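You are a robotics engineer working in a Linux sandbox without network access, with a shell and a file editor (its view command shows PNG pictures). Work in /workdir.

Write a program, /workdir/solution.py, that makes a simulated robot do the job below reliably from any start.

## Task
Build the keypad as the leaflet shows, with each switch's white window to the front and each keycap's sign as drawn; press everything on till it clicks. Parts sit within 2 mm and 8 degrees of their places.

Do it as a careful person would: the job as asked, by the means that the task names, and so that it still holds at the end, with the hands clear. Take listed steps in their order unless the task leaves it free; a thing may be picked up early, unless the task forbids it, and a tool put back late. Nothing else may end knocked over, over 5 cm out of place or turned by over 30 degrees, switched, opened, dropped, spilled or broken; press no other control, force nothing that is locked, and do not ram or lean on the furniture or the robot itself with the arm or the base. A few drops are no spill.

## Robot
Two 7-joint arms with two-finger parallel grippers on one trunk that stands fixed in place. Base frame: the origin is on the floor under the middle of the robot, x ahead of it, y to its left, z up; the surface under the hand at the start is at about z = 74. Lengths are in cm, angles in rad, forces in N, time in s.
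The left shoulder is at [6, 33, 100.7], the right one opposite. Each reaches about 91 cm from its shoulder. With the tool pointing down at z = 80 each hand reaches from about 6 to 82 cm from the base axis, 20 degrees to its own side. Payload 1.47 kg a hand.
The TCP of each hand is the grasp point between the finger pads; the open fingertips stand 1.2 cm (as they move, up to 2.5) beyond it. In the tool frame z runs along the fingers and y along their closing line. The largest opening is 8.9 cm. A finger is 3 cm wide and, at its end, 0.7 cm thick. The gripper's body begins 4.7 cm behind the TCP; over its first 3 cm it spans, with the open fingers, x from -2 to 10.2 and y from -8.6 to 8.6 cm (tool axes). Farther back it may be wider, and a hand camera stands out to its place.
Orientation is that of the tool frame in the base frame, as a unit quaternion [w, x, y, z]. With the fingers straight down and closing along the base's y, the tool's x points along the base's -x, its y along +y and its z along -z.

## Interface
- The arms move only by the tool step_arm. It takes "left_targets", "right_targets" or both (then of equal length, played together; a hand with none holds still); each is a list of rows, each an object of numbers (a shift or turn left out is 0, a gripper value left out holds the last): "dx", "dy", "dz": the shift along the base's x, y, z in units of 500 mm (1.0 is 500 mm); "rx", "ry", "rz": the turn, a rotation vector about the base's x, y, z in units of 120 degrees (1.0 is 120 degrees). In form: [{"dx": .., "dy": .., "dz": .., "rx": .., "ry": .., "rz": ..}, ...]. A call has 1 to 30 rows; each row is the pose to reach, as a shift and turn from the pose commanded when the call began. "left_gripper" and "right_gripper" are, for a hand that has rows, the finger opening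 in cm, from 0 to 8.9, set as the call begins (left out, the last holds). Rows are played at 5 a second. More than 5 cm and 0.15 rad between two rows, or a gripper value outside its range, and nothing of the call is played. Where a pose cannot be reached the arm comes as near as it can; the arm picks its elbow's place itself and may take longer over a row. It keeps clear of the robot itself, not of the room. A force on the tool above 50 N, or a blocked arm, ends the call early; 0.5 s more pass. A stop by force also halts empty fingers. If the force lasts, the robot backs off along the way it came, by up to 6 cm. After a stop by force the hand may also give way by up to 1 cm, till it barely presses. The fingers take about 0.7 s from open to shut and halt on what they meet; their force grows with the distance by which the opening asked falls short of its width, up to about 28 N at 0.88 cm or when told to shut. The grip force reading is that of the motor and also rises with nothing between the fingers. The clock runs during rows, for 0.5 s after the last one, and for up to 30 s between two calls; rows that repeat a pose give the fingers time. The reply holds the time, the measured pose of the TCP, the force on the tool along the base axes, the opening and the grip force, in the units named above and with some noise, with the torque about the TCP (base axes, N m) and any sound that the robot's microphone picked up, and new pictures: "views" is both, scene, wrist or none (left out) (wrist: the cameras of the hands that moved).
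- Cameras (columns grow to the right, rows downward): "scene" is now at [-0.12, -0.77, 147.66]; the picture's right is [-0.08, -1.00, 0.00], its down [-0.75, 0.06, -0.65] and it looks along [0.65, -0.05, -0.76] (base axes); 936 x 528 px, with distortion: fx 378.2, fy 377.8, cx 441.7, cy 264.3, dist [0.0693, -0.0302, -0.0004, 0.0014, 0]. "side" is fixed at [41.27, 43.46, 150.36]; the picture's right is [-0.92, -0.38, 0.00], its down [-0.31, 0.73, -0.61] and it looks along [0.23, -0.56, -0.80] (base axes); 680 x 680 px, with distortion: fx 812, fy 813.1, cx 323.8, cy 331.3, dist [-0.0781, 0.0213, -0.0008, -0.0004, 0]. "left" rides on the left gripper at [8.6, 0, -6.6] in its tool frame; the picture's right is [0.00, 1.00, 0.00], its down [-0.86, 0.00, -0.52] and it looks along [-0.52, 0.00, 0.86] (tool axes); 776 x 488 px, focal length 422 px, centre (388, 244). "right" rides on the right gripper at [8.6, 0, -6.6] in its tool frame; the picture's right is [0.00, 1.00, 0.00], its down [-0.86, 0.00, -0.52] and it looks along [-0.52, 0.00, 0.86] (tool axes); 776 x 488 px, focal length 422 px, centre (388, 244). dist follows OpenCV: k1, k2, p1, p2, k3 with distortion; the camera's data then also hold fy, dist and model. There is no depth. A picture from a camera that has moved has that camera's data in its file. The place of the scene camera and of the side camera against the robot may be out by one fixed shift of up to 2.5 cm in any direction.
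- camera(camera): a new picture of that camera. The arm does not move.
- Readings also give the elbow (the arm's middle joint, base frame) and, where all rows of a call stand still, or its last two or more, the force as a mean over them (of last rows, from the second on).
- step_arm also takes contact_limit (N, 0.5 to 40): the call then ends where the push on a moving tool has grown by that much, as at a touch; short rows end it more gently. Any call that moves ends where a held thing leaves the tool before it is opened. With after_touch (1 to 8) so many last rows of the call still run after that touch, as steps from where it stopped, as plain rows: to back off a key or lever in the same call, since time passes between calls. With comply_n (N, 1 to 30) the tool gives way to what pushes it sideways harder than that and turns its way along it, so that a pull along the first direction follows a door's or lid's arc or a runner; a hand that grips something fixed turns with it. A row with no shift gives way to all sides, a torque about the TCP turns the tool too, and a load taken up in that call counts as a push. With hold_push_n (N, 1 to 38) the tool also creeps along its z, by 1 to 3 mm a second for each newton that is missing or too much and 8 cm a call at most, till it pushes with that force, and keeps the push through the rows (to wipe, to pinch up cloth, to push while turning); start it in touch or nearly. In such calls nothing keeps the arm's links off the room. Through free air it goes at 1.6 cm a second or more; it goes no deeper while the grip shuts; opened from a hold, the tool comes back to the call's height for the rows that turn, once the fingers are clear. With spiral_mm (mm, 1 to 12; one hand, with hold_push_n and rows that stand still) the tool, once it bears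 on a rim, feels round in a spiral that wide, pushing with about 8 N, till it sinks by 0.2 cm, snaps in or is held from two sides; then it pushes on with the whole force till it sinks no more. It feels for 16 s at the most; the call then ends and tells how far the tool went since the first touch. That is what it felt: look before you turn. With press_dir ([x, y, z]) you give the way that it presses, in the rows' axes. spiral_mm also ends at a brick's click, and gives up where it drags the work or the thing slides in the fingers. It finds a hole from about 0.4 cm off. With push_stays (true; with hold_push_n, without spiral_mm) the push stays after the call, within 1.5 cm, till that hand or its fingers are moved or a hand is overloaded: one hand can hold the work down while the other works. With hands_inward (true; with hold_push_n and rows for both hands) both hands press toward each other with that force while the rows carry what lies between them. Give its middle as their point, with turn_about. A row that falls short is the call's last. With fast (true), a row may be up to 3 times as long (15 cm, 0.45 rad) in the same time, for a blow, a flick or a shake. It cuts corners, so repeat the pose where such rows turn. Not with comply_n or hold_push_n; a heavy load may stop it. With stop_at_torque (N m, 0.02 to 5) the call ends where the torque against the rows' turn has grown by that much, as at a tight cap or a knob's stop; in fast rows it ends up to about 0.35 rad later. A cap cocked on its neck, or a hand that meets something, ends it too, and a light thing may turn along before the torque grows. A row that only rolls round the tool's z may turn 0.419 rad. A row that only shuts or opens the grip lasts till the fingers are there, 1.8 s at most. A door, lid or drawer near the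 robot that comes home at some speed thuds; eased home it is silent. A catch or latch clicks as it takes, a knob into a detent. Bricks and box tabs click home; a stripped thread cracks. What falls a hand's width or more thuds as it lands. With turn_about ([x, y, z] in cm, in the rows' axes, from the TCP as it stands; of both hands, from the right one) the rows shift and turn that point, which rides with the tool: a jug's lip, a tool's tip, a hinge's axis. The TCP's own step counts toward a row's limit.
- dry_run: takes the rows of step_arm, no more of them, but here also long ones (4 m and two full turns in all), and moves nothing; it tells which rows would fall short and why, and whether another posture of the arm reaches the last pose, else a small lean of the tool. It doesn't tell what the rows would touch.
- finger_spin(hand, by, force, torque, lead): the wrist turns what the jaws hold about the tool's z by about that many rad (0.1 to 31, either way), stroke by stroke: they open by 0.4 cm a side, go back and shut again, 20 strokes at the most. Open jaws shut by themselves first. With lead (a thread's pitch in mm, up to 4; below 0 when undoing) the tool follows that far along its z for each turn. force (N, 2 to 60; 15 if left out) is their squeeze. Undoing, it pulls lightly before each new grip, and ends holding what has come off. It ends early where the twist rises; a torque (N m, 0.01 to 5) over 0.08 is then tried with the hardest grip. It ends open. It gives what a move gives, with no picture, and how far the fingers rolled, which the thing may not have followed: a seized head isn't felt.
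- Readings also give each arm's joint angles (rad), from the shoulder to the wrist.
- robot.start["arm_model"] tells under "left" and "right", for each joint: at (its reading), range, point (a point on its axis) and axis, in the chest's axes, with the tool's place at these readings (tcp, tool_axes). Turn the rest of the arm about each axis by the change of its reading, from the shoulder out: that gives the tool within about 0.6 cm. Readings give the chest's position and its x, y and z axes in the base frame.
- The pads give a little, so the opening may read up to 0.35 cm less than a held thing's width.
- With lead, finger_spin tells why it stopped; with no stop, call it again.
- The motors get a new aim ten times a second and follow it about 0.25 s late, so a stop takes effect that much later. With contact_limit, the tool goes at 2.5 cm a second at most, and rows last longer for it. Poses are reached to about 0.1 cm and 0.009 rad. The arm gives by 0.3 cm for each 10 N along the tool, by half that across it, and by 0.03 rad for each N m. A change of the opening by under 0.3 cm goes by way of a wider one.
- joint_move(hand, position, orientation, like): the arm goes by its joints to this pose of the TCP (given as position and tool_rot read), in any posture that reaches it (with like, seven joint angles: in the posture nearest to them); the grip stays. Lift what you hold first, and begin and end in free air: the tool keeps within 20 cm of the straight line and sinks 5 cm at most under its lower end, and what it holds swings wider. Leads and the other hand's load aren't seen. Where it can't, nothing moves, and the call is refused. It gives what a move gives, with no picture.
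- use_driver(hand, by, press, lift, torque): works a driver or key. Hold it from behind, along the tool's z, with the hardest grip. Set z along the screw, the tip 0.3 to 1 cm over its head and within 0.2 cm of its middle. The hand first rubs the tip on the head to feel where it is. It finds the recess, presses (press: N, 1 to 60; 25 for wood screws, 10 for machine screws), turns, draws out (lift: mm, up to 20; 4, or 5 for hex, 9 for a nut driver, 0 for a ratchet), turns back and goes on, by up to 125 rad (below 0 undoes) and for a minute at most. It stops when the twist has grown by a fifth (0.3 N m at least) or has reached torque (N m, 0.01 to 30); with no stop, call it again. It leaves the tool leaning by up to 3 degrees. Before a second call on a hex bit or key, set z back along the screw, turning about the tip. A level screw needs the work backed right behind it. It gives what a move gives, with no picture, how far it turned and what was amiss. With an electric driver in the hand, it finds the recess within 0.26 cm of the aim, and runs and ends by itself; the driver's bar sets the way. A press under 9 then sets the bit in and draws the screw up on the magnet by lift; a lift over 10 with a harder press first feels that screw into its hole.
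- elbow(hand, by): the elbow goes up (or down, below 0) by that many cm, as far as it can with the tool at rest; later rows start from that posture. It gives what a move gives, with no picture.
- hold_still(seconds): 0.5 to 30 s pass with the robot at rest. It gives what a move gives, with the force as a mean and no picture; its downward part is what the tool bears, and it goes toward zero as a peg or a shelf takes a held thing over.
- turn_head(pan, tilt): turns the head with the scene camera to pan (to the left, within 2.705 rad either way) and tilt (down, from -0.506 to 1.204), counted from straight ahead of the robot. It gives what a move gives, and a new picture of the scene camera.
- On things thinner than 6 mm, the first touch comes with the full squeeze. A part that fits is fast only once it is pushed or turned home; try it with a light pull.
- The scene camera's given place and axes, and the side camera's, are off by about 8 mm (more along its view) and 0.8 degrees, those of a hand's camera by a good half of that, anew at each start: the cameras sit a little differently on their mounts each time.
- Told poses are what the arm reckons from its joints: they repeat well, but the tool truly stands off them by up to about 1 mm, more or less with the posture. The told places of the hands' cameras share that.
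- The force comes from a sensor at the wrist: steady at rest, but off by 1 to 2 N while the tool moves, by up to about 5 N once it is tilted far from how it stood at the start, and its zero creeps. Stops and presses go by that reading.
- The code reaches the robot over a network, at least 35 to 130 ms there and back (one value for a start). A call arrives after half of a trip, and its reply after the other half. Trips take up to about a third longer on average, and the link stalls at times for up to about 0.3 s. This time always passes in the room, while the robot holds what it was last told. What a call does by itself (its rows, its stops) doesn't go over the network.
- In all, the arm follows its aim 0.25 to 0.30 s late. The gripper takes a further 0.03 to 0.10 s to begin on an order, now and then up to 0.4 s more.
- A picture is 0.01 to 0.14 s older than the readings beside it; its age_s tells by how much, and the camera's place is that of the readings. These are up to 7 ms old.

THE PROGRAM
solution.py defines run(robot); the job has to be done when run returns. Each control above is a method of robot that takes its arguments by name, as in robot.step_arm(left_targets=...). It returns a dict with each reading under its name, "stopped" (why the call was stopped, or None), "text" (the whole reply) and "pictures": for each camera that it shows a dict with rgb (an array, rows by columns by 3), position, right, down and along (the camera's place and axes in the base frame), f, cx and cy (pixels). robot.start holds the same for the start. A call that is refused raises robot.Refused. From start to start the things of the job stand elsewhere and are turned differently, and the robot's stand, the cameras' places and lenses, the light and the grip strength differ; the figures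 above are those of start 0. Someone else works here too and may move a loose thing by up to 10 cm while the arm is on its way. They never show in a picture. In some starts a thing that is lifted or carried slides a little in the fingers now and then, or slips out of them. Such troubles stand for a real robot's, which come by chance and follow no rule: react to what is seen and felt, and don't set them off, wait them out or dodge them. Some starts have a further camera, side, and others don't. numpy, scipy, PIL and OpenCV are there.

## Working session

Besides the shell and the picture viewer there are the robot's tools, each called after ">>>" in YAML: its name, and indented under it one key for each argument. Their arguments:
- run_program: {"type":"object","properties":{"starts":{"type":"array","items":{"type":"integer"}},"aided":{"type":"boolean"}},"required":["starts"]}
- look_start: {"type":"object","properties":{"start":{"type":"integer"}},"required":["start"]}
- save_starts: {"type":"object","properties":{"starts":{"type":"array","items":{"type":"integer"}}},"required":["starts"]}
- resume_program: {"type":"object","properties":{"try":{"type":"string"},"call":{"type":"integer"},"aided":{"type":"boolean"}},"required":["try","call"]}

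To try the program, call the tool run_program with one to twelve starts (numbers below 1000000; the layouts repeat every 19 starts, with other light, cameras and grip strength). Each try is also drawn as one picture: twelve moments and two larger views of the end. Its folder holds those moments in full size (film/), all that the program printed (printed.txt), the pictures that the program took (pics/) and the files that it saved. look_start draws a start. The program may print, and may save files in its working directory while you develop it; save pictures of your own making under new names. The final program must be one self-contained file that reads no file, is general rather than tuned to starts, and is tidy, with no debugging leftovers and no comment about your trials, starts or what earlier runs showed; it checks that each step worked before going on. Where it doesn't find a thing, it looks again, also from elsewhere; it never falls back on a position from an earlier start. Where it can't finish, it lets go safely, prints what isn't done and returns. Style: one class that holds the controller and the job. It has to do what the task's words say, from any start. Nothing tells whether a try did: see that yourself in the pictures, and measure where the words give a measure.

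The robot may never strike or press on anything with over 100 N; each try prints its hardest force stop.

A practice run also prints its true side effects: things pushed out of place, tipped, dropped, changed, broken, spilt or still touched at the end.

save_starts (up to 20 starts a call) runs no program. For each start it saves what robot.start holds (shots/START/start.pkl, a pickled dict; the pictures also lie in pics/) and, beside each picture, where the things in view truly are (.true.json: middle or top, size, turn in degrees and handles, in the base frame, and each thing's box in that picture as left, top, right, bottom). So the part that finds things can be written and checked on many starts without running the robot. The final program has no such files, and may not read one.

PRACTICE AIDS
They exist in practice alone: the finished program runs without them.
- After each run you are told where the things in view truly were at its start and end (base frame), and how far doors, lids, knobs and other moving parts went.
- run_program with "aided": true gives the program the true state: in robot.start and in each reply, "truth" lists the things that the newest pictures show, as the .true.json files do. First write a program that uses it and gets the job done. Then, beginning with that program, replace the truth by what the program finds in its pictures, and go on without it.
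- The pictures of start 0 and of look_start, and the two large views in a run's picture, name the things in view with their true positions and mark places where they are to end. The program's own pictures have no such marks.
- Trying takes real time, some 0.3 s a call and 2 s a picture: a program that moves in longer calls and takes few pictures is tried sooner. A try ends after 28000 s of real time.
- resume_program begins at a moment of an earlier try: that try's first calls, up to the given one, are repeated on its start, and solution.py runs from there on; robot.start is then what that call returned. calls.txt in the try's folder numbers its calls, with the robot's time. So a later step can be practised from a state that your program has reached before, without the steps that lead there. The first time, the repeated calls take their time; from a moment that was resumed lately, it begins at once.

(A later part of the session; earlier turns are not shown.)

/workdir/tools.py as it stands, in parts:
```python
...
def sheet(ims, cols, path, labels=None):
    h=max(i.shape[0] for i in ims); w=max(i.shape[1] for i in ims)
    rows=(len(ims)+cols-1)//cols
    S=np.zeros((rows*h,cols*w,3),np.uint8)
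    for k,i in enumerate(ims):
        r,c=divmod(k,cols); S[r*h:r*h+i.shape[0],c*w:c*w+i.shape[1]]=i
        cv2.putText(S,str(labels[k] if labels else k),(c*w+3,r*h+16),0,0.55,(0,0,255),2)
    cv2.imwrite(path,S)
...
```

```bash
cd /workdir && sed -n 521,1000p src/f_robot.py; cat src/z_dev.py; cat runs/022_start74/printed.txt runs/022_start79/printed.txt
```

```text
            self.follow(self.tray, view)
        if not self.confirm(part, view, 0.6) and part.trust != EXAMINED:
            part.trust = GUESSED
            return False
        change, tool = difference(planned, part.pose), part.pose @ leg.grasp
        room = clearance(widened(self.heights(part), 0.1), tool[None], leg.grip.points)[0]
        if length(change[:3]) > 0.35 or length(change[3:]) > 7 * DEG or room < -0.05:
            log("   replan", change, room)  #D
            return False
        self.go(hand, raised(tool, 1.6), 1.5)
        if not self.settle_at(hand, tool):
            raise RuntimeError(f"a finger met something beside the {part.kind.name}")
        held = inverse(self.tool(hand)) @ part.pose
        self.set_fingers(hand, 0)
        log("   gripped", self.width(hand), self.force(hand), difference(tool, self.tool(hand)))  #D
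        if not leg.grip.width - 0.2 < self.width(hand) < leg.grip.widest + 0.1:
            self.set_fingers(hand, leg.grip.opening)
            raise RuntimeError(f"the fingers did not close properly on the {part.kind.name}")
        held[1, 3] = inverse(leg.grasp)[1, 3]
        hand.held = Record(part=part, pose=held, grip=leg.grip)
        self.go(hand, shift(2.4 * Z) @ self.tool(hand), 0.8)
        return True

    def measure_hold(self, hand, view):
        """Finds how the part sits in the fingers, where it may have swung or slid."""
        held, best = hand.held, (0.0, SAME)
        for swing, slide in product((0, -0.3, 0.3, -0.6, 0.6), (0, 0.35)):
            if best[0] < 0.55:
                guess = view.tool @ nudged(held.pose, np.array([0, 0, slide, 0, swing, 0]))
                pose, share = fit([view], [(held.part.kind.shape, SAME)], guess,
                                  [0.12, 0.05, 0.12, 0.06, 0.08, 0.02], (20, 8, 3, 3, 2), view.tool)
                best = max(best, (share - 0.08 * bool(swing or slide), inverse(view.tool) @ pose), key=first)
        log("   in hand", best[0], difference(held.pose, best[1]), "w", self.width(hand))  #D
        if best[0] > 0.4:
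            held.pose = best[1]
        return best[0] > 0.4

    def aim(self, hand, place):
        """Hovers over a place and measures the held part against it; returns the tool's goal."""
        held, kind = hand.held, hand.held.part.kind
        hover = shift((kind.entry + 0.9) * Z)
        goal = self.place_on(place.base, place.own).pose @ inverse(held.pose)
        for _ in range(4):
            if length(difference(self.tool(hand), hover @ goal)[:3]) > 1.5:
                self.travel(hand, shift(1.5 * Z) @ hover @ goal)
            if not self.go(hand, hover @ goal, 0.5, contact_limit=5):
                raise RuntimeError(f"something is in the way of the {kind.name}")
            view = self.look(hand)
            if not self.measure_hold(hand, view) and place.base:
                raise RuntimeError(f"the {kind.name} does not sit in the fingers as it should")
            if place.base and not self.follow(place.base, masked(view, [(kind.shape, view.tool @ held.pose)]), 1.5):
                raise RuntimeError(f"the place for the {kind.name} is not where it was")
            goal = self.place_on(place.base, place.own).pose @ inverse(held.pose)
            room = clearance(self.heights(held.part), goal[None], held.grip.points)[0]
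            if place.base and (room < -0.2 or posture(hand.side, hover @ goal)[0] < 0.2):
                raise RuntimeError(f"the {kind.name} cannot be put in with this hold")
            off = difference(hover @ goal, view.tool)
            if length(off[:2]) < 0.35 and length(off[3:]) < 3 * DEG:
                break
        return goal

    def press(self, hand, goal, entry, push):
        """Lowers the tool toward its goal till a part snaps or it pushes that hard, then eases off.

        In touch it gives way sideways and makes up for the arm's bending outward.  Returns how
        far above the goal the tool got.
        """
        rest, snaps, bent = self.force(hand), self.snaps, np.zeros(3)
        self.go(hand, shift((entry + 0.4) * Z) @ goal, 0.5, contact_limit=5)
        for _ in range(30):
            tool, force = self.tool(hand), self.force(hand) - rest
            above = tool[2, 3] - goal[2, 3]
            log("      press", difference(goal, tool), force, "CLICK" * (self.snaps > snaps))  #D
            astray = above < -0.8 or length(force[:2]) > 8 or length(difference(tool, goal)[:2]) > 0.7
            if self.snaps > snaps or force[2] > push or astray:
                break
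            if length(force) < 1.2:
                self.play(hand, [nudged(tool, 0.4 * difference(tool, shift((above - 0.6) * Z) @ goal))])
            else:
                inward = unit(SHOULDER[:2] * [1, hand.side] - tool[:2, 3]) * 0.08 * (force[2] > 1.5)
                step = np.r_[0.05 * force[:2] + inward, -0.25]
                self.play(hand, [shift(step) @ tool])
                bent += step + origin(tool) - origin(self.tool(hand))
        self.play(hand, [shift(-bent) @ self.tool(hand)])
        log("      eased", difference(goal, self.tool(hand)), self.force(hand) - rest, bent)  #D
        return above

    def put(self, hand, place):
        """Lowers the held part into its place and lets go.

        A part that stays on the rim, or does not snap into the body even as the hand begins to
        rise, is lifted and tried again a little to each side.
        """
        held, entry, latches = hand.held, hand.held.part.kind.entry, place.base is self.body
        for tries, aside in enumerate([0 * X, X, -X, Y, -Y, 0 * X, X + Y, -X - Y, X - Y, Y - X]):
            goal, snaps = shift(0.12 * aside) @ self.aim(hand, place), self.snaps
            high = self.press(hand, goal, entry, 7 if latches else 2) - entry
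            if self.snaps > snaps or not place.base or high < -0.17 and (tries > 4 or not latches):
                break
            if high > 0.35:
                raise RuntimeError(f"something is in the way of the {held.part.kind.name}")
            self.play(hand, [shift(0.2 * Z) @ self.tool(hand)])
            if self.snaps > snaps:
                break
            self.go(hand, shift((entry + 0.9) * Z) @ goal, 0.5)
        else:
            raise RuntimeError(f"the {held.part.kind.name} would not go in")
        held.part.pose, hand.held = self.place_on(place.base, place.own).pose, None
        held.part.trust = SEEN if place.base else GUESSED
        self.set_fingers(hand, held.grip.opening - 0.1)
        log("      let go", difference(goal, self.tool(hand)), self.force(hand), self.width(hand))  #D
        self.go(hand, raised(self.tool(hand), 3.0), 1.0)

    def set_down(self, hand, anywhere):
        """Puts the held part in the best place that its present grasp allows."""
        held, kind = hand.held, hand.held.part.kind
        places = [place for place in self.resting_places(kind, held.part, np.pi) if not (anywhere and place.base)]
        poses = np.array([place.pose for place in places])
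        tools = poses @ inverse(held.pose)
        cost = strain(hand.side, tools) + 3 * (1 + tools[:, 2, 2]) - poses[:, 2, 2]
        cost += 10 * np.maximum(-clearance(widened(self.heights(held.part), 0.1), tools, held.grip.points), 0)
        self.put(hand, places[np.argmin(cost)])

    def free_hands(self):
        for hand, anywhere in product(self.hands, (False, True)):
            if hand.held:
                with suppress(*TROUBLE):
                    self.set_down(hand, anywhere)

    def thumb(self, part, push):
        """Presses on the top of a part with the shut fingertips."""
        tools = fingertip_poses(origin(part.pose) + part.kind.shape.points[:, 2].max() * Z)
        room = clearance(widened(self.heights(part), 0.1), tools, hand_points(0, 0))
        costs = np.array([strain(hand.side, tools) + hand.parked + 4 * (1 + tools[:, 2, 2])
                          + 8 * np.maximum(0.25 - room, 0) for hand in self.hands])
        arm, best = np.unravel_index(np.argmin(costs), costs.shape)
        hand, hover = self.hands[arm], shift(2.5 * Z) @ tools[best]
        self.make_room_for(hand)
        self.travel(hand, hover, 0)
        was = origin(part.pose)
        self.follow(self.body, self.look(hand))
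        self.press(hand, shift(origin(part.pose) - was) @ tools[best], part.kind.entry, push)
        self.go(hand, hover, 1.0)

    def shove(self, part):
        """Pushes a part that no grasp suits to a roomier place with the shut fingertips."""
        push = best_push(moved(part.pose, part.kind.shape.points),
                         widened(self.heights(part), 0.1), widened(self.heights(), 0.1))
        if not push:
            raise RuntimeError(f"no hand can get at the {part.kind.name}")
        hand, start, stroke = self.hands[push[0]], *push[1:]
        log("shove", hand.name, part.kind.name, origin(part.pose), stroke, start[:3, 2], origin(start))  #D
        self.make_room_for(hand)
        self.travel(hand, raised(start, 2.5), 0)
        self.settle_at(hand, start)
        self.go(hand, shift(stroke) @ self.tool(hand), 0.5, contact_limit=4)
        self.go(hand, shift(-0.3 * unit(stroke) + 3 * Z) @ self.tool(hand), 1.0)
        self.forget(part)
        self.review(origin(part.pose) + 0.6 * stroke, 22, 0.6)

    # ------------------------------------------------------------ the job

    def misfit(self, seat, pose):
        """How far a pose is from a seat: sideways, upward and in its turn."""
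        off = difference(self.body.pose @ seat.own, pose)
        return np.array([length(off[:2]), off[2], tilt(pose) if seat.kind is KNOBS else length(off[3:])])

    def shows(self, view, seat, limits):
        """Whether the view shows the right part in a seat, within these limits of misfit."""
        pose, share = fit([view], [(seat.kind.shape, SAME)], self.body.pose @ seat.own,
                          [0.05, 0.05, 0.4, 0.05, 0.05, 0.1], (10, 5, 3, 2))
        log("   seat shows", seat.kind.name, share, self.misfit(seat, pose))  #D
        return share > 0.4 and (self.misfit(seat, pose) < limits).all()

    def secure(self, seat, part):
        """Sees to it that the part standing in a seat has snapped in, and none beside it has popped."""
        seated = sorted((other for other in self.parts if other.seated),
                        key=lambda other: length(origin(other.pose) - origin(part.pose)))
        for target, push in [(part, 12), (part, 20), *product(seated[:3], [12]), (part, 28), (None, 0)]:
            if self.snaps > len(seated):
                break
            limits = [0.25, seat.kind.entry + 0.15, 10 * DEG] if target else TOLERANCE
            if not self.shows(self.overlook(origin(part.pose), 19, 0.6), seat, limits):
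                part.trust, seat.askew = GUESSED, True
                return
            if target:
                self.thumb(target, push)
        self.snaps = len(seated) + 1
        part.pose, part.seated, seat.part = self.body.pose @ seat.own, True, part

    def fill(self, seat):
        """Makes one move toward filling a seat."""
        self.free_hands()
        self.examine_guesses(seat.kind)
        if not self.loose(seat.kind, self.parts):
            self.search_for(seat.kind)
        if seat.askew or not self.standing_in(seat):
            seat.askew = False
            self.bring(seat)
        for part in self.standing_in(seat):
            self.secure(seat, part)

    def standing_in(self, seat):
        return [part for part in self.loose(seat.kind, self.lying_parts()) if part.trust != GUESSED
                and (self.misfit(seat, part.pose) < [0.25, seat.kind.entry + 0.15, 10 * DEG]).all()]

    def bring(self, seat):
        """Carries a part to a seat or to a stop on the way; one that cannot be gripped is pushed."""
        leg = self.plan(seat)
        if not leg:
            part = self.next_parts(seat.kind)[0]
            (self.shove if part.trust == EXAMINED else self.examine)(part)
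            return
        try:
            if self.take(leg):
                self.put(leg.hand, leg.end)
        except RuntimeError as trouble:
            print(f"{trouble}; looking again")
            log("TROUBLE", trouble)  #D
            leg.part.trust = GUESSED
            self.back_off(leg.hand)
            self.search_for(seat.kind)

    def back_off(self, hand):
        """Leaves a pose that gave trouble, so that later plans shun it, and looks at the place."""
        tool = self.tool(hand)
        self.failed_tools.append((hand, tool))
        self.go(hand, raised(tool, 2.5), 1.0)
        self.overlook(origin(self.body.pose), 24, 0.6)
        winding = 0.6 + 0.7 * ((len(self.failed_tools) - 1) % 3)
        self.review(np.r_[moved(tool, 2.4 * Z)[:2], TABLE + 1.5], 24, winding)

    def start_over(self, kind, back):
        """Forgets the loose parts of a kind and maps the bench anew from that far before the body."""
        self.free_hands()
        for part in self.loose(kind, self.lying_parts()):
            self.forget(part)
        self.blanks = []
        self.overlook(origin(self.body.pose), 27, 0.6)
        for hand in self.hands:
            self.park(hand)
        self.map_bench([view for hand in self.hands for view in self.sweep(hand, self.body.pose[0, 3] - back)])

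    def finish(self, seat):
        """Keeps at a seat till it is filled or the attempts are used up."""
        attempts = 0
        while not seat.part:
            attempts += 1
            if attempts > 32 or self.state["t"] > TIME_LIMIT:
                raise RuntimeError(f"the {seat.kind.name} could not be fitted")
            try:
                if attempts % 8 == 0:
                    self.start_over(seat.kind, 13 + attempts / 4)
                self.fill(seat)
            except TROUBLE as trouble:
                print(f"{trouble}; mapping the bench again")
                log("BIG TROUBLE", trouble)  #D
                attempts |= 7

    def inspect(self):
        """Looks the keypad over, and reopens the seats that show a fault from two sides."""
        faulty = self.seats[len(HOLES):]
        for winding in (0.6, 2.0):
            if faulty:
                view = self.overlook(origin(self.body.pose), 21, winding)
                faulty = [seat for seat in faulty if not self.shows(view, seat, TOLERANCE)]
        for seat in faulty:
            seat.part.seated, seat.part.trust, seat.part = False, GUESSED, None
        return not faulty

    def assemble(self):
        if not self.body:  #D
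            self.survey()  #D
        #F self.survey()
        for _ in range(3):
            for seat in self.seats:
                checkpoint(self, seat)  #D
                self.finish(seat)
            if self.inspect():
                break

    def build(self):
        try:
            self.assemble()
        except TROUBLE as trouble:
            print(trouble)
        self.free_hands()
        for hand in self.hands:
            with suppress(*TROUBLE):
                self.park(hand)
        left = [seat.kind.name for seat in self.seats if not seat.part]
        print("Not in place: " + ", ".join(left) if left else "The keypad is built.")


def run(robot):
    KeypadBuilder(robot).build()


# ---------------------------------------------------------------- development only
import pickle as _pickle, time as _time, io as _io, gzip as _gzip
DEV = Record(calls=0, t=0.0, file="log.txt", resume=None, seats=None, save=True, drops=(), only=None, seat=0, flip=0)
_SHARED = {**{"kind%d" % k: kind for k, kind in enumerate(KINDS)}, "body": BODY, "tray": TRAY, "holder": HOLDER}


def log(*items):
    def text(item):
        if isinstance(item, np.ndarray):
            return "[" + " ".join("%.3f" % x if abs(x) < 0.1 and k > 2 else "%.2f" % x for k, x in enumerate(item.ravel())) + "]"
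        return "%.2f" % item if isinstance(item, (float, np.floating)) else str(item)
    with open(DEV.file, "a") as file:
        print("%4d %6.1f" % (DEV.calls, DEV.t), *map(text, items), file=file)


class _Saver(_pickle.Pickler):
    def persistent_id(self, thing):
        return next((name for name, other in _SHARED.items() if other is thing), None)


class _Loader(_pickle.Unpickler):
    def persistent_load(self, name):
        return _SHARED[name]


def checkpoint(job, seat):
    if seat.part:
        return
    done = DEV.seat = next(k for k, other in enumerate(job.seats) if other is seat)
    log("==== seat", done, "cpu", _time.process_time())
    if DEV.save:
        with _gzip.open("state%02d.pkl" % done, "wb", 1) as file:
            state = {k: v for k, v in job.state.items() if k != "pictures"}
            _Saver(file).dump((DEV.calls, {**vars(job), "robot": None, "state": state}))
    if DEV.seats is not None and done >= DEV.seats:
        raise SystemError("stop")


class Recorder:
    def __init__(self, robot):
        self.robot, self.start, self.Refused = robot, robot.start, robot.Refused
        self.keep("start", {}, robot.start)

    def keep(self, control, arguments, reply):
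        light = {**reply, "pictures": {name: {k: v for k, v in picture.items() if k != "rgb"}
                                       for name, picture in (reply.get("pictures") or {}).items()}}
        with open("rec.pkl", "ab") as file:
            _pickle.dump((DEV.calls, control, arguments, light), file)

    def __getattr__(self, control):
        def call(**arguments):
            DEV.calls += 1
            reply = getattr(self.robot, control)(**arguments)
            DEV.t = reply.get("t", DEV.t)
            self.keep(control, arguments, reply)
            for text in reply["text"].splitlines() if control != "camera" or "heard" in reply["text"] else ():
                if not text.startswith(("t:", "left_", "right_", "chest", "head pan", "left joints", "right joints")):
                    log("      NOTE", text[:170])
            return reply
        return call


_play, _rng = KeypadBuilder.play, np.random.default_rng()


def _dropping(self, hand, poses, opening=None, **options):
    if hand.held and DEV.seat in DEV.drops and len(poses) > 3 and length(origin(poses[-1]) - origin(poses[0])) > 4:
        DEV.drops = [k for k in DEV.drops if k != DEV.seat]
        cut = int(_rng.integers(1, len(poses)))
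        _play(self, hand, poses[:cut])
        if hand.held.part.kind is KNOBS and DEV.flip:
            tool = shift(2.5 * Z) @ self.tool(hand)
            inward = unit((SHOULDER * [1, hand.side, 1] - origin(tool)) * [1, 1, 0])
            poses, cut = [nudged(tool, np.r_[0, 0, 0, np.cross(inward, Z) * -DEV.flip * DEG])], 0
            self.go(hand, tool, 1.0)
            self.go(hand, poses[0], 1.0)
        log("FORCED DROP", hand.held.part.kind.name, origin(self.tool(hand) @ hand.held.pose))
        held, hand.held = hand.held, None
        _play(self, hand, poses[cut:cut + 1], self.width(hand) + 1.2)
        hand.held = held
        return _play(self, hand, [self.tool(hand)] * 2, 0)
    return _play(self, hand, poses, opening, **options)


KeypadBuilder.play = _dropping


def restored(robot, path):
    job = KeypadBuilder.__new__(KeypadBuilder)
    with _gzip.open(path) as file:
        DEV.calls, job.__dict__ = _Loader(file).load()
    job.robot, job.state = robot, {**job.state, **robot.start}
    for seat in job.seats:
        vars(seat).setdefault('askew', False)
        if not hasattr(seat, "part"):
            near = [part for part in job.parts if part.kind is seat.kind and part.seated and job.misfit(seat, part.pose)[0] < 0.3]
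            seat.part = near[0] if near else None
    return job


def run(robot):
    robot = Recorder(robot)
    if robot.start["t"] > 0:
        job, DEV.drops, DEV.seats = restored(robot, DEV.resume), (), DEV.until
    else:
        job = KeypadBuilder(robot)
    try:
        job.build()
    except SystemError:
        pass
    log("==== end", sum(bool(seat.part) for seat in job.seats), "cpu", _time.process_time())
the part slipped out of the fingers; looking again
the part slipped out of the fingers; looking again
no white keycap is to be seen; mapping the bench again
no white keycap is to be seen; mapping the bench again
no white keycap is to be seen; mapping the bench again
no white keycap is to be seen; mapping the bench again
no white keycap is to be seen; mapping the bench again
the white keycap could not be fitted
Not in place: white keycap, knob, knob
the part slipped out of the fingers; looking again
the part slipped out of the fingers; looking again
the right hand ran into something; looking again
The keypad is built.
```

```bash
cd /workdir && cat tools.py | head -40; cat t_cal59.py; ls runs/022_start74/pics/*.png | sed 's/.*\///' | sort -n | tr '\n' ' '; echo; sed -n '425,500p' runs/022_start74/calls.txt | tr '\n' ';'
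```

```text
import cv2, numpy as np
def sheet(ims, cols, path, labels=None):
    h=max(i.shape[0] for i in ims); w=max(i.shape[1] for i in ims)
    rows=(len(ims)+cols-1)//cols
    S=np.zeros((rows*h,cols*w,3),np.uint8)
    for k,i in enumerate(ims):
        r,c=divmod(k,cols); S[r*h:r*h+i.shape[0],c*w:c*w+i.shape[1]]=i
        cv2.putText(S,str(labels[k] if labels else k),(c*w+3,r*h+16),0,0.55,(0,0,255),2)
    cv2.imwrite(path,S)
import pickle,glob
def lastrun(): return sorted(glob.glob('/workdir/runs/*_start*'))[-1]
def shots(r=None): return pickle.load(open((r or lastrun())+'/shots.pkl','rb'))
def up(s,gam=0.7): return (255*(cv2.rotate(s['rgb'][:,:,::-1].copy(),cv2.ROTATE_180)/255.)**gam).astype('u1')
def crop(im,cx,cy,r,k=3): 
    return cv2.resize(cv2.getRectSubPix(im,(2*r,2*r),(cx,cy)),None,fx=k,fy=k,interpolation=cv2.INTER_CUBIC)
def pj(s,P):
    d=np.array(P)-s['position']; w=d@s['along']; return 776-(d@s['right']/w*s['f']+s['cx']),488-(d@s['down']/w*s['f']+s['cy'])
import json,cv2,numpy as np,sys,pickle
from final import *
np.set_printoptions(precision=3,suppress=True,linewidth=170)
run='runs/020_start59/pics/'
def pic(n):
    p=json.load(open(run+n+'.json')); p['rgb']=cv2.imread(run+n+'.png')[:,:,::-1].copy(); return p
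j=KeypadBuilder(Record(start=pickle.load(open('shots/59/start.pkl','rb'))))
def view(n):
    hand=j.hands[n.endswith('right')]; p=pic(n); told=j.camera_pose(p)
    return j.corrected(Record(hand=hand,raw=p['rgb'],f=p['f'],told=told,width=8.88,centre=np.array([p['cx'],p['cy']])-.5,tool=told@inverse(hand.camera)))
if __name__=='__main__':
  for ahead,L,R in ((48,['003','005','024','027'],['013','016','031','033']),(40,['038','040','059','062'],['048','051','066','068'])):
    V=[[view(n+'_left') for n in L],[view(n+'_right') for n in R]]
    for hand,own in zip(j.hands,V):
        hand.mount,hand.gain=np.zeros(6),white_balance(np.vstack([v.raw for v in own[:2]]))
        hand.mount=mount_from_fingers(j.corrected(own[0])); print(hand.name,'from fingers',hand.mount)
    down=[j.corrected(v) for own in V for v in own[:2]]
    score,body=j.find_fixture(BODY,down,[ahead+12,0,76.4]); print('body',score,difference(SAME,body))
    for hand,own in zip(j.hands,V):
        m,pose,shares=calibrate([j.corrected(v) for v in own],hand.mount,body); print(hand.name,m,difference(SAME,pose),shares)
000_left.png 000_right.png 000_scene.png 000_side.png 003_left.png 005_left.png 008_left.png 010_left.png 013_right.png 016_right.png 018_right.png 020_right.png 024_left.png 027_left.png 031_right.png 033_right.png 037_left.png 049_right.png 053_left.png 055_left.png 058_left.png 060_left.png 063_left.png 071_left.png 083_left.png 092_left.png 106_left.png 115_left.png 127_left.png 135_left.png 146_left.png 154_left.png 167_right.png 175_right.png 187_right.png 194_right.png 207_left.png 215_left.png 227_left.png 235_left.png 246_left.png 249_left.png 251_left.png 254_left.png 264_left.png 274_left.png 282_left.png 294_left.png 302_left.png 314_left.png 316_left.png 318_left.png 323_right.png 330_right.png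 343_right.png 350_right.png 361_right.png 369_right.png 380_right.png 387_right.png 398_right.png 405_right.png 417_right.png 424_right.png 435_right.png 442_right.png 453_right.png 460_right.png 473_left.png 482_right.png 484_right.png 486_right.png 488_right.png 491_right.png 494_right.png 496_right.png 498_right.png 500_right.png 504_right.png 507_left.png 509_left.png 511_left.png 513_left.png 518_right.png 521_left.png 523_left.png 525_left.png 530_right.png 532_right.png 534_right.png 536_right.png 538_right.png 542_left.png 545_left.png 547_left.png 549_left.png 553_right.png 555_right.png 557_right.png 560_right.png 564_left.png 566_left.png 568_left.png 570_left.png 575_right.png 578_left.png 580_left.png 582_left.png 586_right.png 590_left.png 592_left.png 594_left.png 596_left.png 600_right.png 603_left.png 605_left.png 608_left.png 612_right.png 614_right.png 617_left.png 619_left.png 621_left.png 623_left.png 628_right.png 630_right.png 632_right.png 634_right.png 638_left.png 641_right.png 643_right.png 647_left.png 650_right.png 652_right.png 654_right.png 657_left.png 660_right.png 663_left.png 666_right.png 668_right.png 671_left.png 674_right.png 677_right.png 679_right.png 682_left.png 684_left.png 686_left.png 688_left.png 692_right.png 695_left.png 698_right.png 703_left.png 705_left.png 707_left.png 709_left.png 712_right.png 714_right.png 716_right.png 718_right.png 721_left.png 723_left.png 725_left.png 730_right.png 732_right.png 734_right.png 736_right.png 739_right.png 742_left.png 745_right.png 748_left.png 750_left.png 752_left.png 757_right.png 759_right.png 761_right.png 763_right.png 765_right.png 769_left.png 771_left.png 773_left.png 775_left.png 780_right.png 782_right.png 784_right.png 786_right.png 790_left.png 792_left.png 794_left.png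 796_left.png 800_right.png 804_left.png 806_left.png 808_left.png 812_right.png 815_left.png 817_left.png 819_left.png 821_left.png 825_right.png 829_left.png 831_left.png 833_left.png 837_right.png 839_right.png 842_left.png 844_left.png 846_left.png 848_left.png 852_right.png 855_left.png 859_right.png 863_left.png 865_left.png 867_left.png 869_left.png 872_right.png 874_right.png 876_right.png 878_right.png 881_right.png 883_right.png 885_right.png 888_right.png 890_right.png 892_right.png 894_right.png 898_right.png 901_left.png 904_right.png 907_left.png 909_left.png 911_left.png 915_right.png 917_right.png 920_right.png 922_right.png 925_right.png 927_right.png 930_right.png 933_right.png 937_left.png 939_left.png 941_left.png 943_left.png 947_right.png 949_right.png 951_right.png 953_right.png 957_left.png 959_left.png 961_left.png 964_left.png 968_right.png 971_left.png 973_left.png 975_left.png 979_right.png 982_left.png 984_left.png 986_left.png 988_left.png 992_right.png 996_left.png 998_left.png 1000_left.png 1004_right.png 1006_right.png 1009_left.png 1011_left.png 1013_left.png 1015_left.png 1019_right.png 1022_left.png 1025_right.png 1029_left.png 1031_left.png 1033_left.png 1035_left.png 1038_right.png 1040_right.png 1043_right.png 1045_right.png 1048_left.png 1050_left.png 1052_left.png 1056_right.png 1058_right.png 1060_right.png 1062_right.png 1065_right.png 1068_left.png 1070_left.png 1072_left.png 1074_left.png 1079_right.png 1082_left.png 1084_left.png 1086_left.png 1090_right.png 1092_right.png 1094_right.png 1096_right.png 1098_right.png 1102_left.png 1104_left.png 1106_left.png 1108_left.png 1112_right.png 1114_right.png 1117_right.png 1119_right.png 1123_left.png 1125_left.png 1127_left.png 1129_left.png 1133_right.png 1136_left.png 1138_left.png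 1140_left.png 1144_right.png 1147_left.png 1149_left.png 1152_left.png 1157_right.png 1159_right.png 1161_right.png 1163_right.png 1166_right.png 1168_right.png 1172_left.png 1174_left.png 1176_left.png 1178_left.png 1182_right.png 1185_left.png 1188_right.png 1192_left.png 1194_left.png 1196_left.png 1198_left.png 1201_right.png 1203_right.png 1205_right.png 1207_right.png 1211_left.png 1213_left.png 1215_left.png 1219_right.png 1221_right.png 1223_right.png 1225_right.png 1228_right.png 1231_left.png 1233_left.png 1235_left.png 1237_left.png 1241_right.png 1244_left.png 1246_left.png 1248_left.png 1252_right.png 1255_right.png 1258_left.png 1260_left.png 1262_left.png 1264_left.png 1268_right.png 1270_right.png 1272_right.png 1274_right.png 1278_left.png 1280_left.png 1282_left.png 1284_left.png 1288_right.png 1291_left.png 1293_left.png 1295_left.png 1299_right.png 1302_left.png 1304_left.png 1307_left.png 1309_left.png 1313_right.png 1315_right.png 1317_right.png 1320_left.png 1322_left.png 1324_left.png 1326_left.png 1330_right.png 1332_right.png 1334_right.png 1336_right.png 1340_left.png 
425 583.4 s step_arm;426 584.2 s step_arm;427 585.0 s step_arm;428 586.0 s step_arm;429 587.2 s step_arm;430 590.2 s step_arm;431 593.7 s step_arm;432 593.7 s camera;433 594.7 s step_arm;434 596.1 s step_arm;435 597.1 s step_arm;436 598.3 s step_arm;437 600.8 s step_arm;438 602.0 s step_arm;439 604.9 s step_arm;440 607.7 s step_arm;441 607.8 s camera;442 610.1 s step_arm;443 610.1 s camera;444 614.5 s step_arm;445 614.6 s camera;446 618.7 s step_arm;447 618.8 s camera;448 622.9 s step_arm;449 622.9 s camera;450 639.5 s step_arm;451 641.7 s step_arm;452 641.8 s camera;453 645.4 s step_arm;454 645.5 s camera;455 649.6 s step_arm;456 649.6 s camera;457 653.8 s step_arm;458 653.8 s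 camera;459 670.3 s step_arm;460 673.1 s step_arm;461 673.2 s camera;462 676.9 s step_arm;463 679.4 s step_arm;464 679.5 s camera;465 684.8 s step_arm;466 684.8 s camera;467 689.2 s step_arm;468 689.3 s camera;469 693.8 s step_arm;470 693.9 s camera;471 710.0 s step_arm;472 713.7 s step_arm;473 716.2 s step_arm;474 716.3 s camera;475 721.8 s step_arm;476 723.8 s step_arm;477 723.9 s camera;478 727.9 s step_arm;479 728.0 s camera;480 731.9 s step_arm;481 732.0 s camera;482 748.5 s step_arm;483 750.1 s step_arm;484 752.9 s step_arm;485 753.0 s camera;486 756.3 s step_arm;487 756.4 s camera;488 759.9 s step_arm;489 759.9 s camera;490 763.8 s step_arm;491 763.9 s camera;492 767.8 s step_arm;493 767.8 s camera;494 780.9 s step_arm;495 784.5 s step_arm;496 786.8 s step_arm;497 786.8 s camera;498 791.4 s step_arm;499 791.5 s camera;500 795.9 s step_arm;
```

```bash
cd /workdir && cat > t_sheet.py <<'EOF'
import sys,cv2,glob
from tools import sheet
run,out,cols=sys.argv[1],sys.argv[2],int(sys.argv[3])
ims=[];labs=[]
for n in sys.argv[4:]:
    f=glob.glob(f'runs/{run}/pics/{int(n):03d}_*.png')[0]
    im=cv2.rotate(cv2.imread(f),cv2.ROTATE_180)
    ims.append((255*(im/255.)**0.8).astype('u1'));labs.append(f.split('/')[-1])
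sheet(ims,cols,out,labs)
EOF
python t_sheet.py 022_start74 v/s74a.png 2 453 460 473 482 484 486
```

```text
(no output)
```

View /workdir/v/s74a.png

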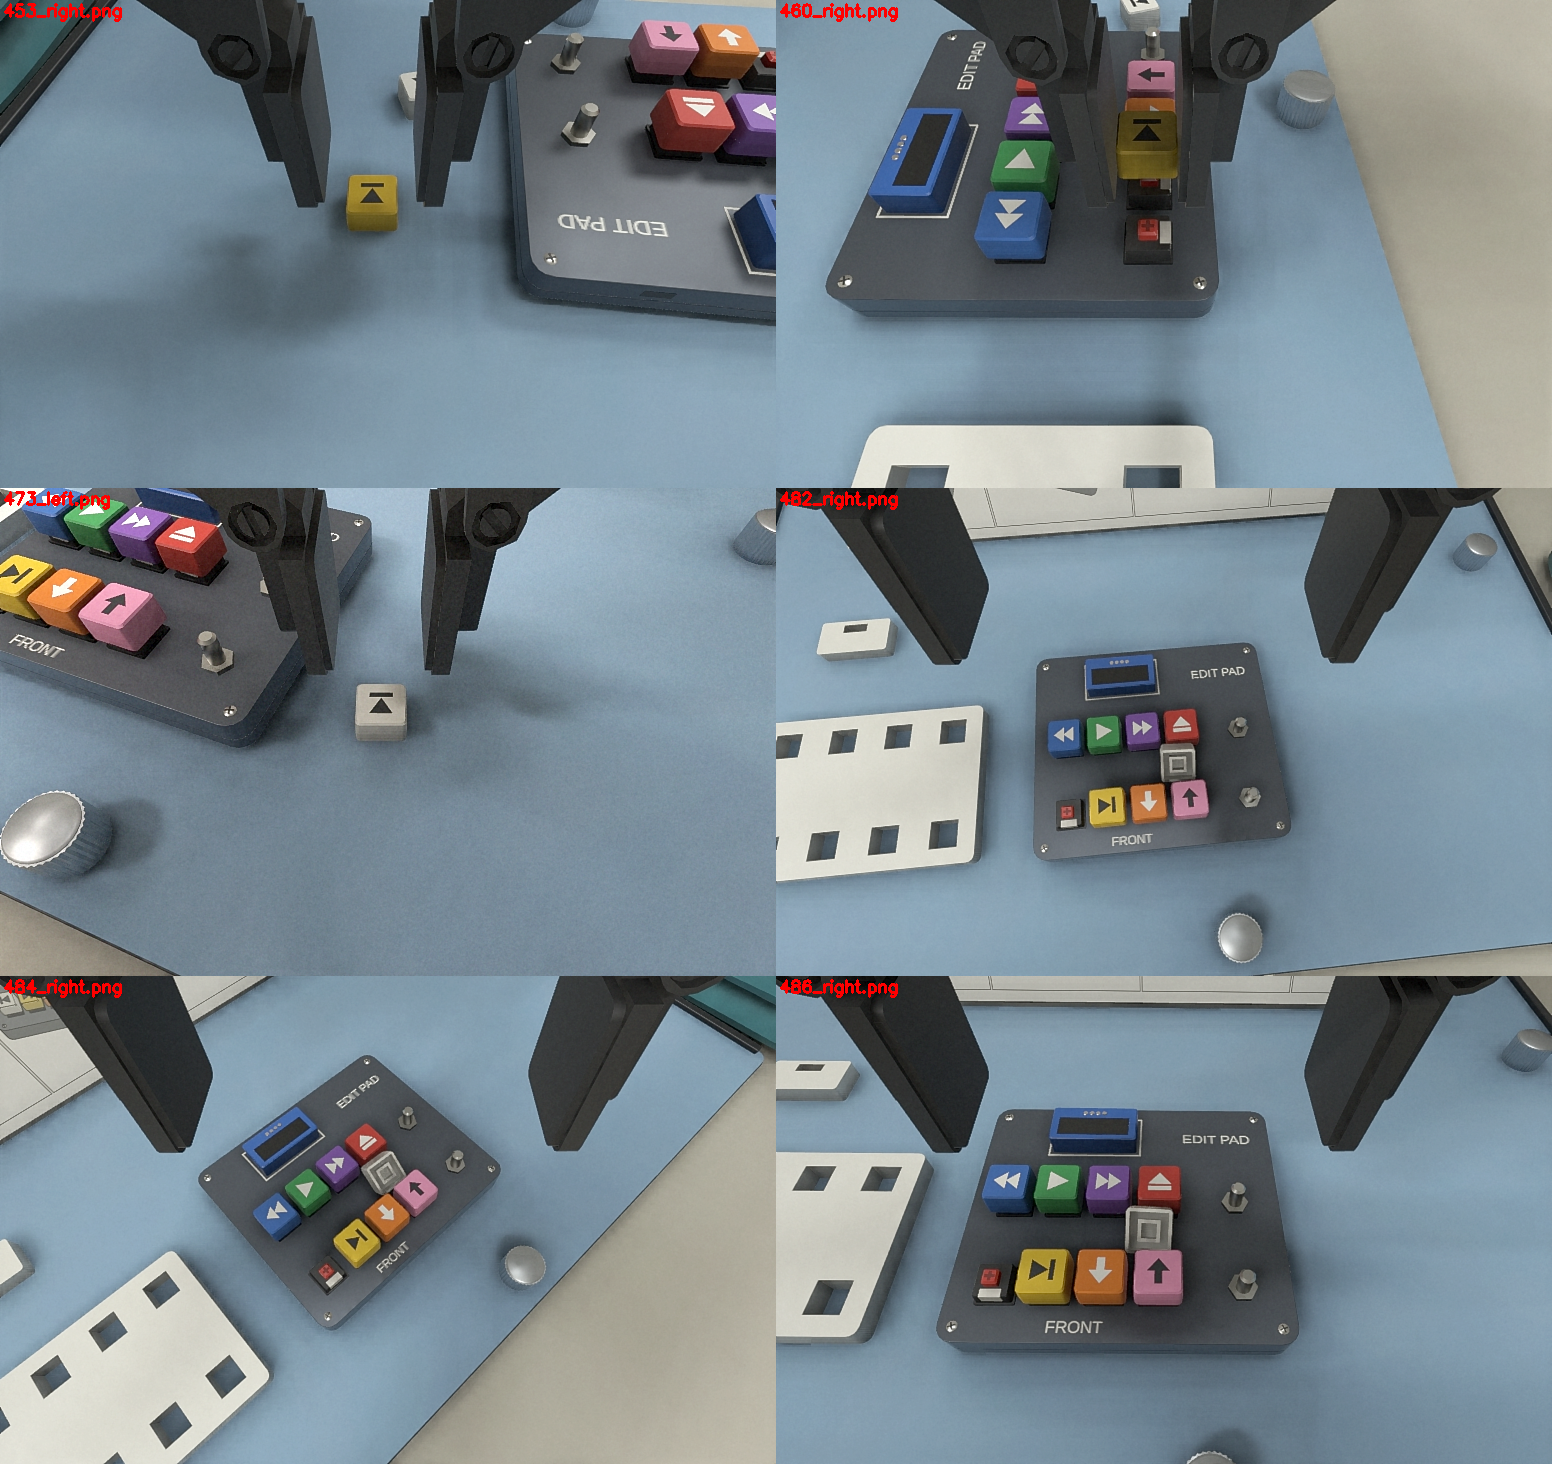

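>>> save_starts:
  starts: [74,79]

```text
shots/74: start.pkl, pics/000_scene.true.json, pics/000_right.true.json, pics/000_left.true.json, pics/000_side.true.json
shots/79: start.pkl, pics/000_scene.true.json, pics/000_right.true.json, pics/000_left.true.json, pics/000_side.true.json
```

```bash
cd /workdir && cat runs/022_start74/pics/482_right.json; echo; sed -n 1,40p runs/022_start74/calls.txt | tr '\n' ';'; echo; wc -l runs/022_start74/calls.txt; cat replay.py | head -60
```

```text
{"position": [51.2, -2.26, 98.78], "right": [0.093, 0.9957, 0.0034], "down": [0.9302, -0.088, 0.3563], "along": [0.3551, -0.0299, -0.9344], "f": 421.5, "cx": 388.0, "cy": 244.0, "age_s": 0.041}
1 1.8 s joint_move;2 2.6 s step_arm;3 2.6 s camera;4 3.9 s step_arm;5 3.9 s camera;6 5.8 s step_arm;7 5.8 s camera;8 7.0 s step_arm;9 7.1 s camera;10 8.8 s joint_move;11 9.6 s step_arm;12 9.7 s camera;13 10.9 s step_arm;14 11.0 s camera;15 12.8 s step_arm;16 12.8 s camera;17 14.1 s step_arm;18 14.2 s camera;19 22.1 s step_arm;20 24.3 s step_arm;21 24.4 s camera;22 27.8 s step_arm;23 27.9 s camera;24 31.9 s step_arm;25 34.8 s step_arm;26 34.8 s camera;27 38.3 s step_arm;28 38.3 s camera;29 62.7 s step_arm;30 65.3 s step_arm;31 65.4 s camera;32 66.7 s step_arm;33 68.0 s step_arm;34 69.0 s step_arm;35 70.2 s step_arm;36 72.7 s step_arm;37 73.9 s step_arm;38 76.7 s step_arm;39 79.5 s step_arm;40 79.6 s camera;
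1270 runs/022_start74/calls.txt
"""replay.py RUN [seat]: runs sol offline on the recorded replies"""
import sys,pickle,cv2,os,glob,numpy as np
import sol
def records(run):
    R={}
    with open(run+'/rec.pkl','rb') as f:
        while True:
            try: r=pickle.load(f)
            except EOFError: return R
            R[r[0]]=r[1:]
import functools
@functools.cache
def names(run):
    files=sorted((int(os.path.basename(f).split('_')[0]),f) for f in glob.glob(run+'/pics/*.png')); first=[n for n,f in files if n==files[0][0] and len([1 for m,_ in files if m==n])>1]
    return dict(zip([n for n,r in records(run).items() if r[0]=='camera'],[f for n,f in files[len(first):]]))
def full(run,n,reply):
    return {**reply,'pictures':{c:{**p,'rgb':cv2.imread(names(run).get(n) or '%s/pics/000_%s.png'%(run,c))[:,:,::-1].copy()} for c,p in reply['pictures'].items()}}
class Fake:
    Refused=KeyError
    def __init__(s,run): s.run=run; s.R=records(run); s.start=full(run,0,s.R[0][2]) if 0 in s.R else None
    def __getattr__(s,control):
        def call(**a):
            sol.DEV.calls+=1; n=sol.DEV.calls
            if n not in s.R or s.R[n][0]!=control: raise SystemError('diverged at %d'%n)
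            sol.DEV.t=s.R[n][2].get('t',sol.DEV.t)
            return full(s.run,n,s.R[n][2])
        return call
def job(run,seat=None,out='/dev/stdout'):
    sol.DEV.file=out; sol.DEV.save=False; sol.DEV.calls=0
    f=Fake(run); j=sol.KeypadBuilder(f) if seat is None else sol.restored(f,'%s/state%02d.pkl'%(run,seat))
    j.__dict__.setdefault('blanks',[])
    for p in j.parts: p.__dict__.setdefault('trust',1)
    for q in j.seats: q.__dict__.setdefault('askew',False)
    return j
def view(run,n,j,R=None):
    R=R or records(run); r=full(run,n,R[n][2]); name=list(r['pictures'])[0]; hand=j.hands[name=='right']
    k=n-1
    while R[k][0]=='camera': k-=1
    j.state=R[k][2]; sol.DEV.calls=n-1; j.robot=Fake.__new__(Fake); j.robot.run=run; j.robot.R=R
    return j.look(hand)
if __name__=='__main__':
    j=job(sys.argv[1],int(sys.argv[2]) if len(sys.argv)>2 and sys.argv[2]!='-' else None)
    if len(sys.argv)>3: sol.DEV.seats=int(sys.argv[3])
    try: j.build()
    except SystemError as e: print(e)
```

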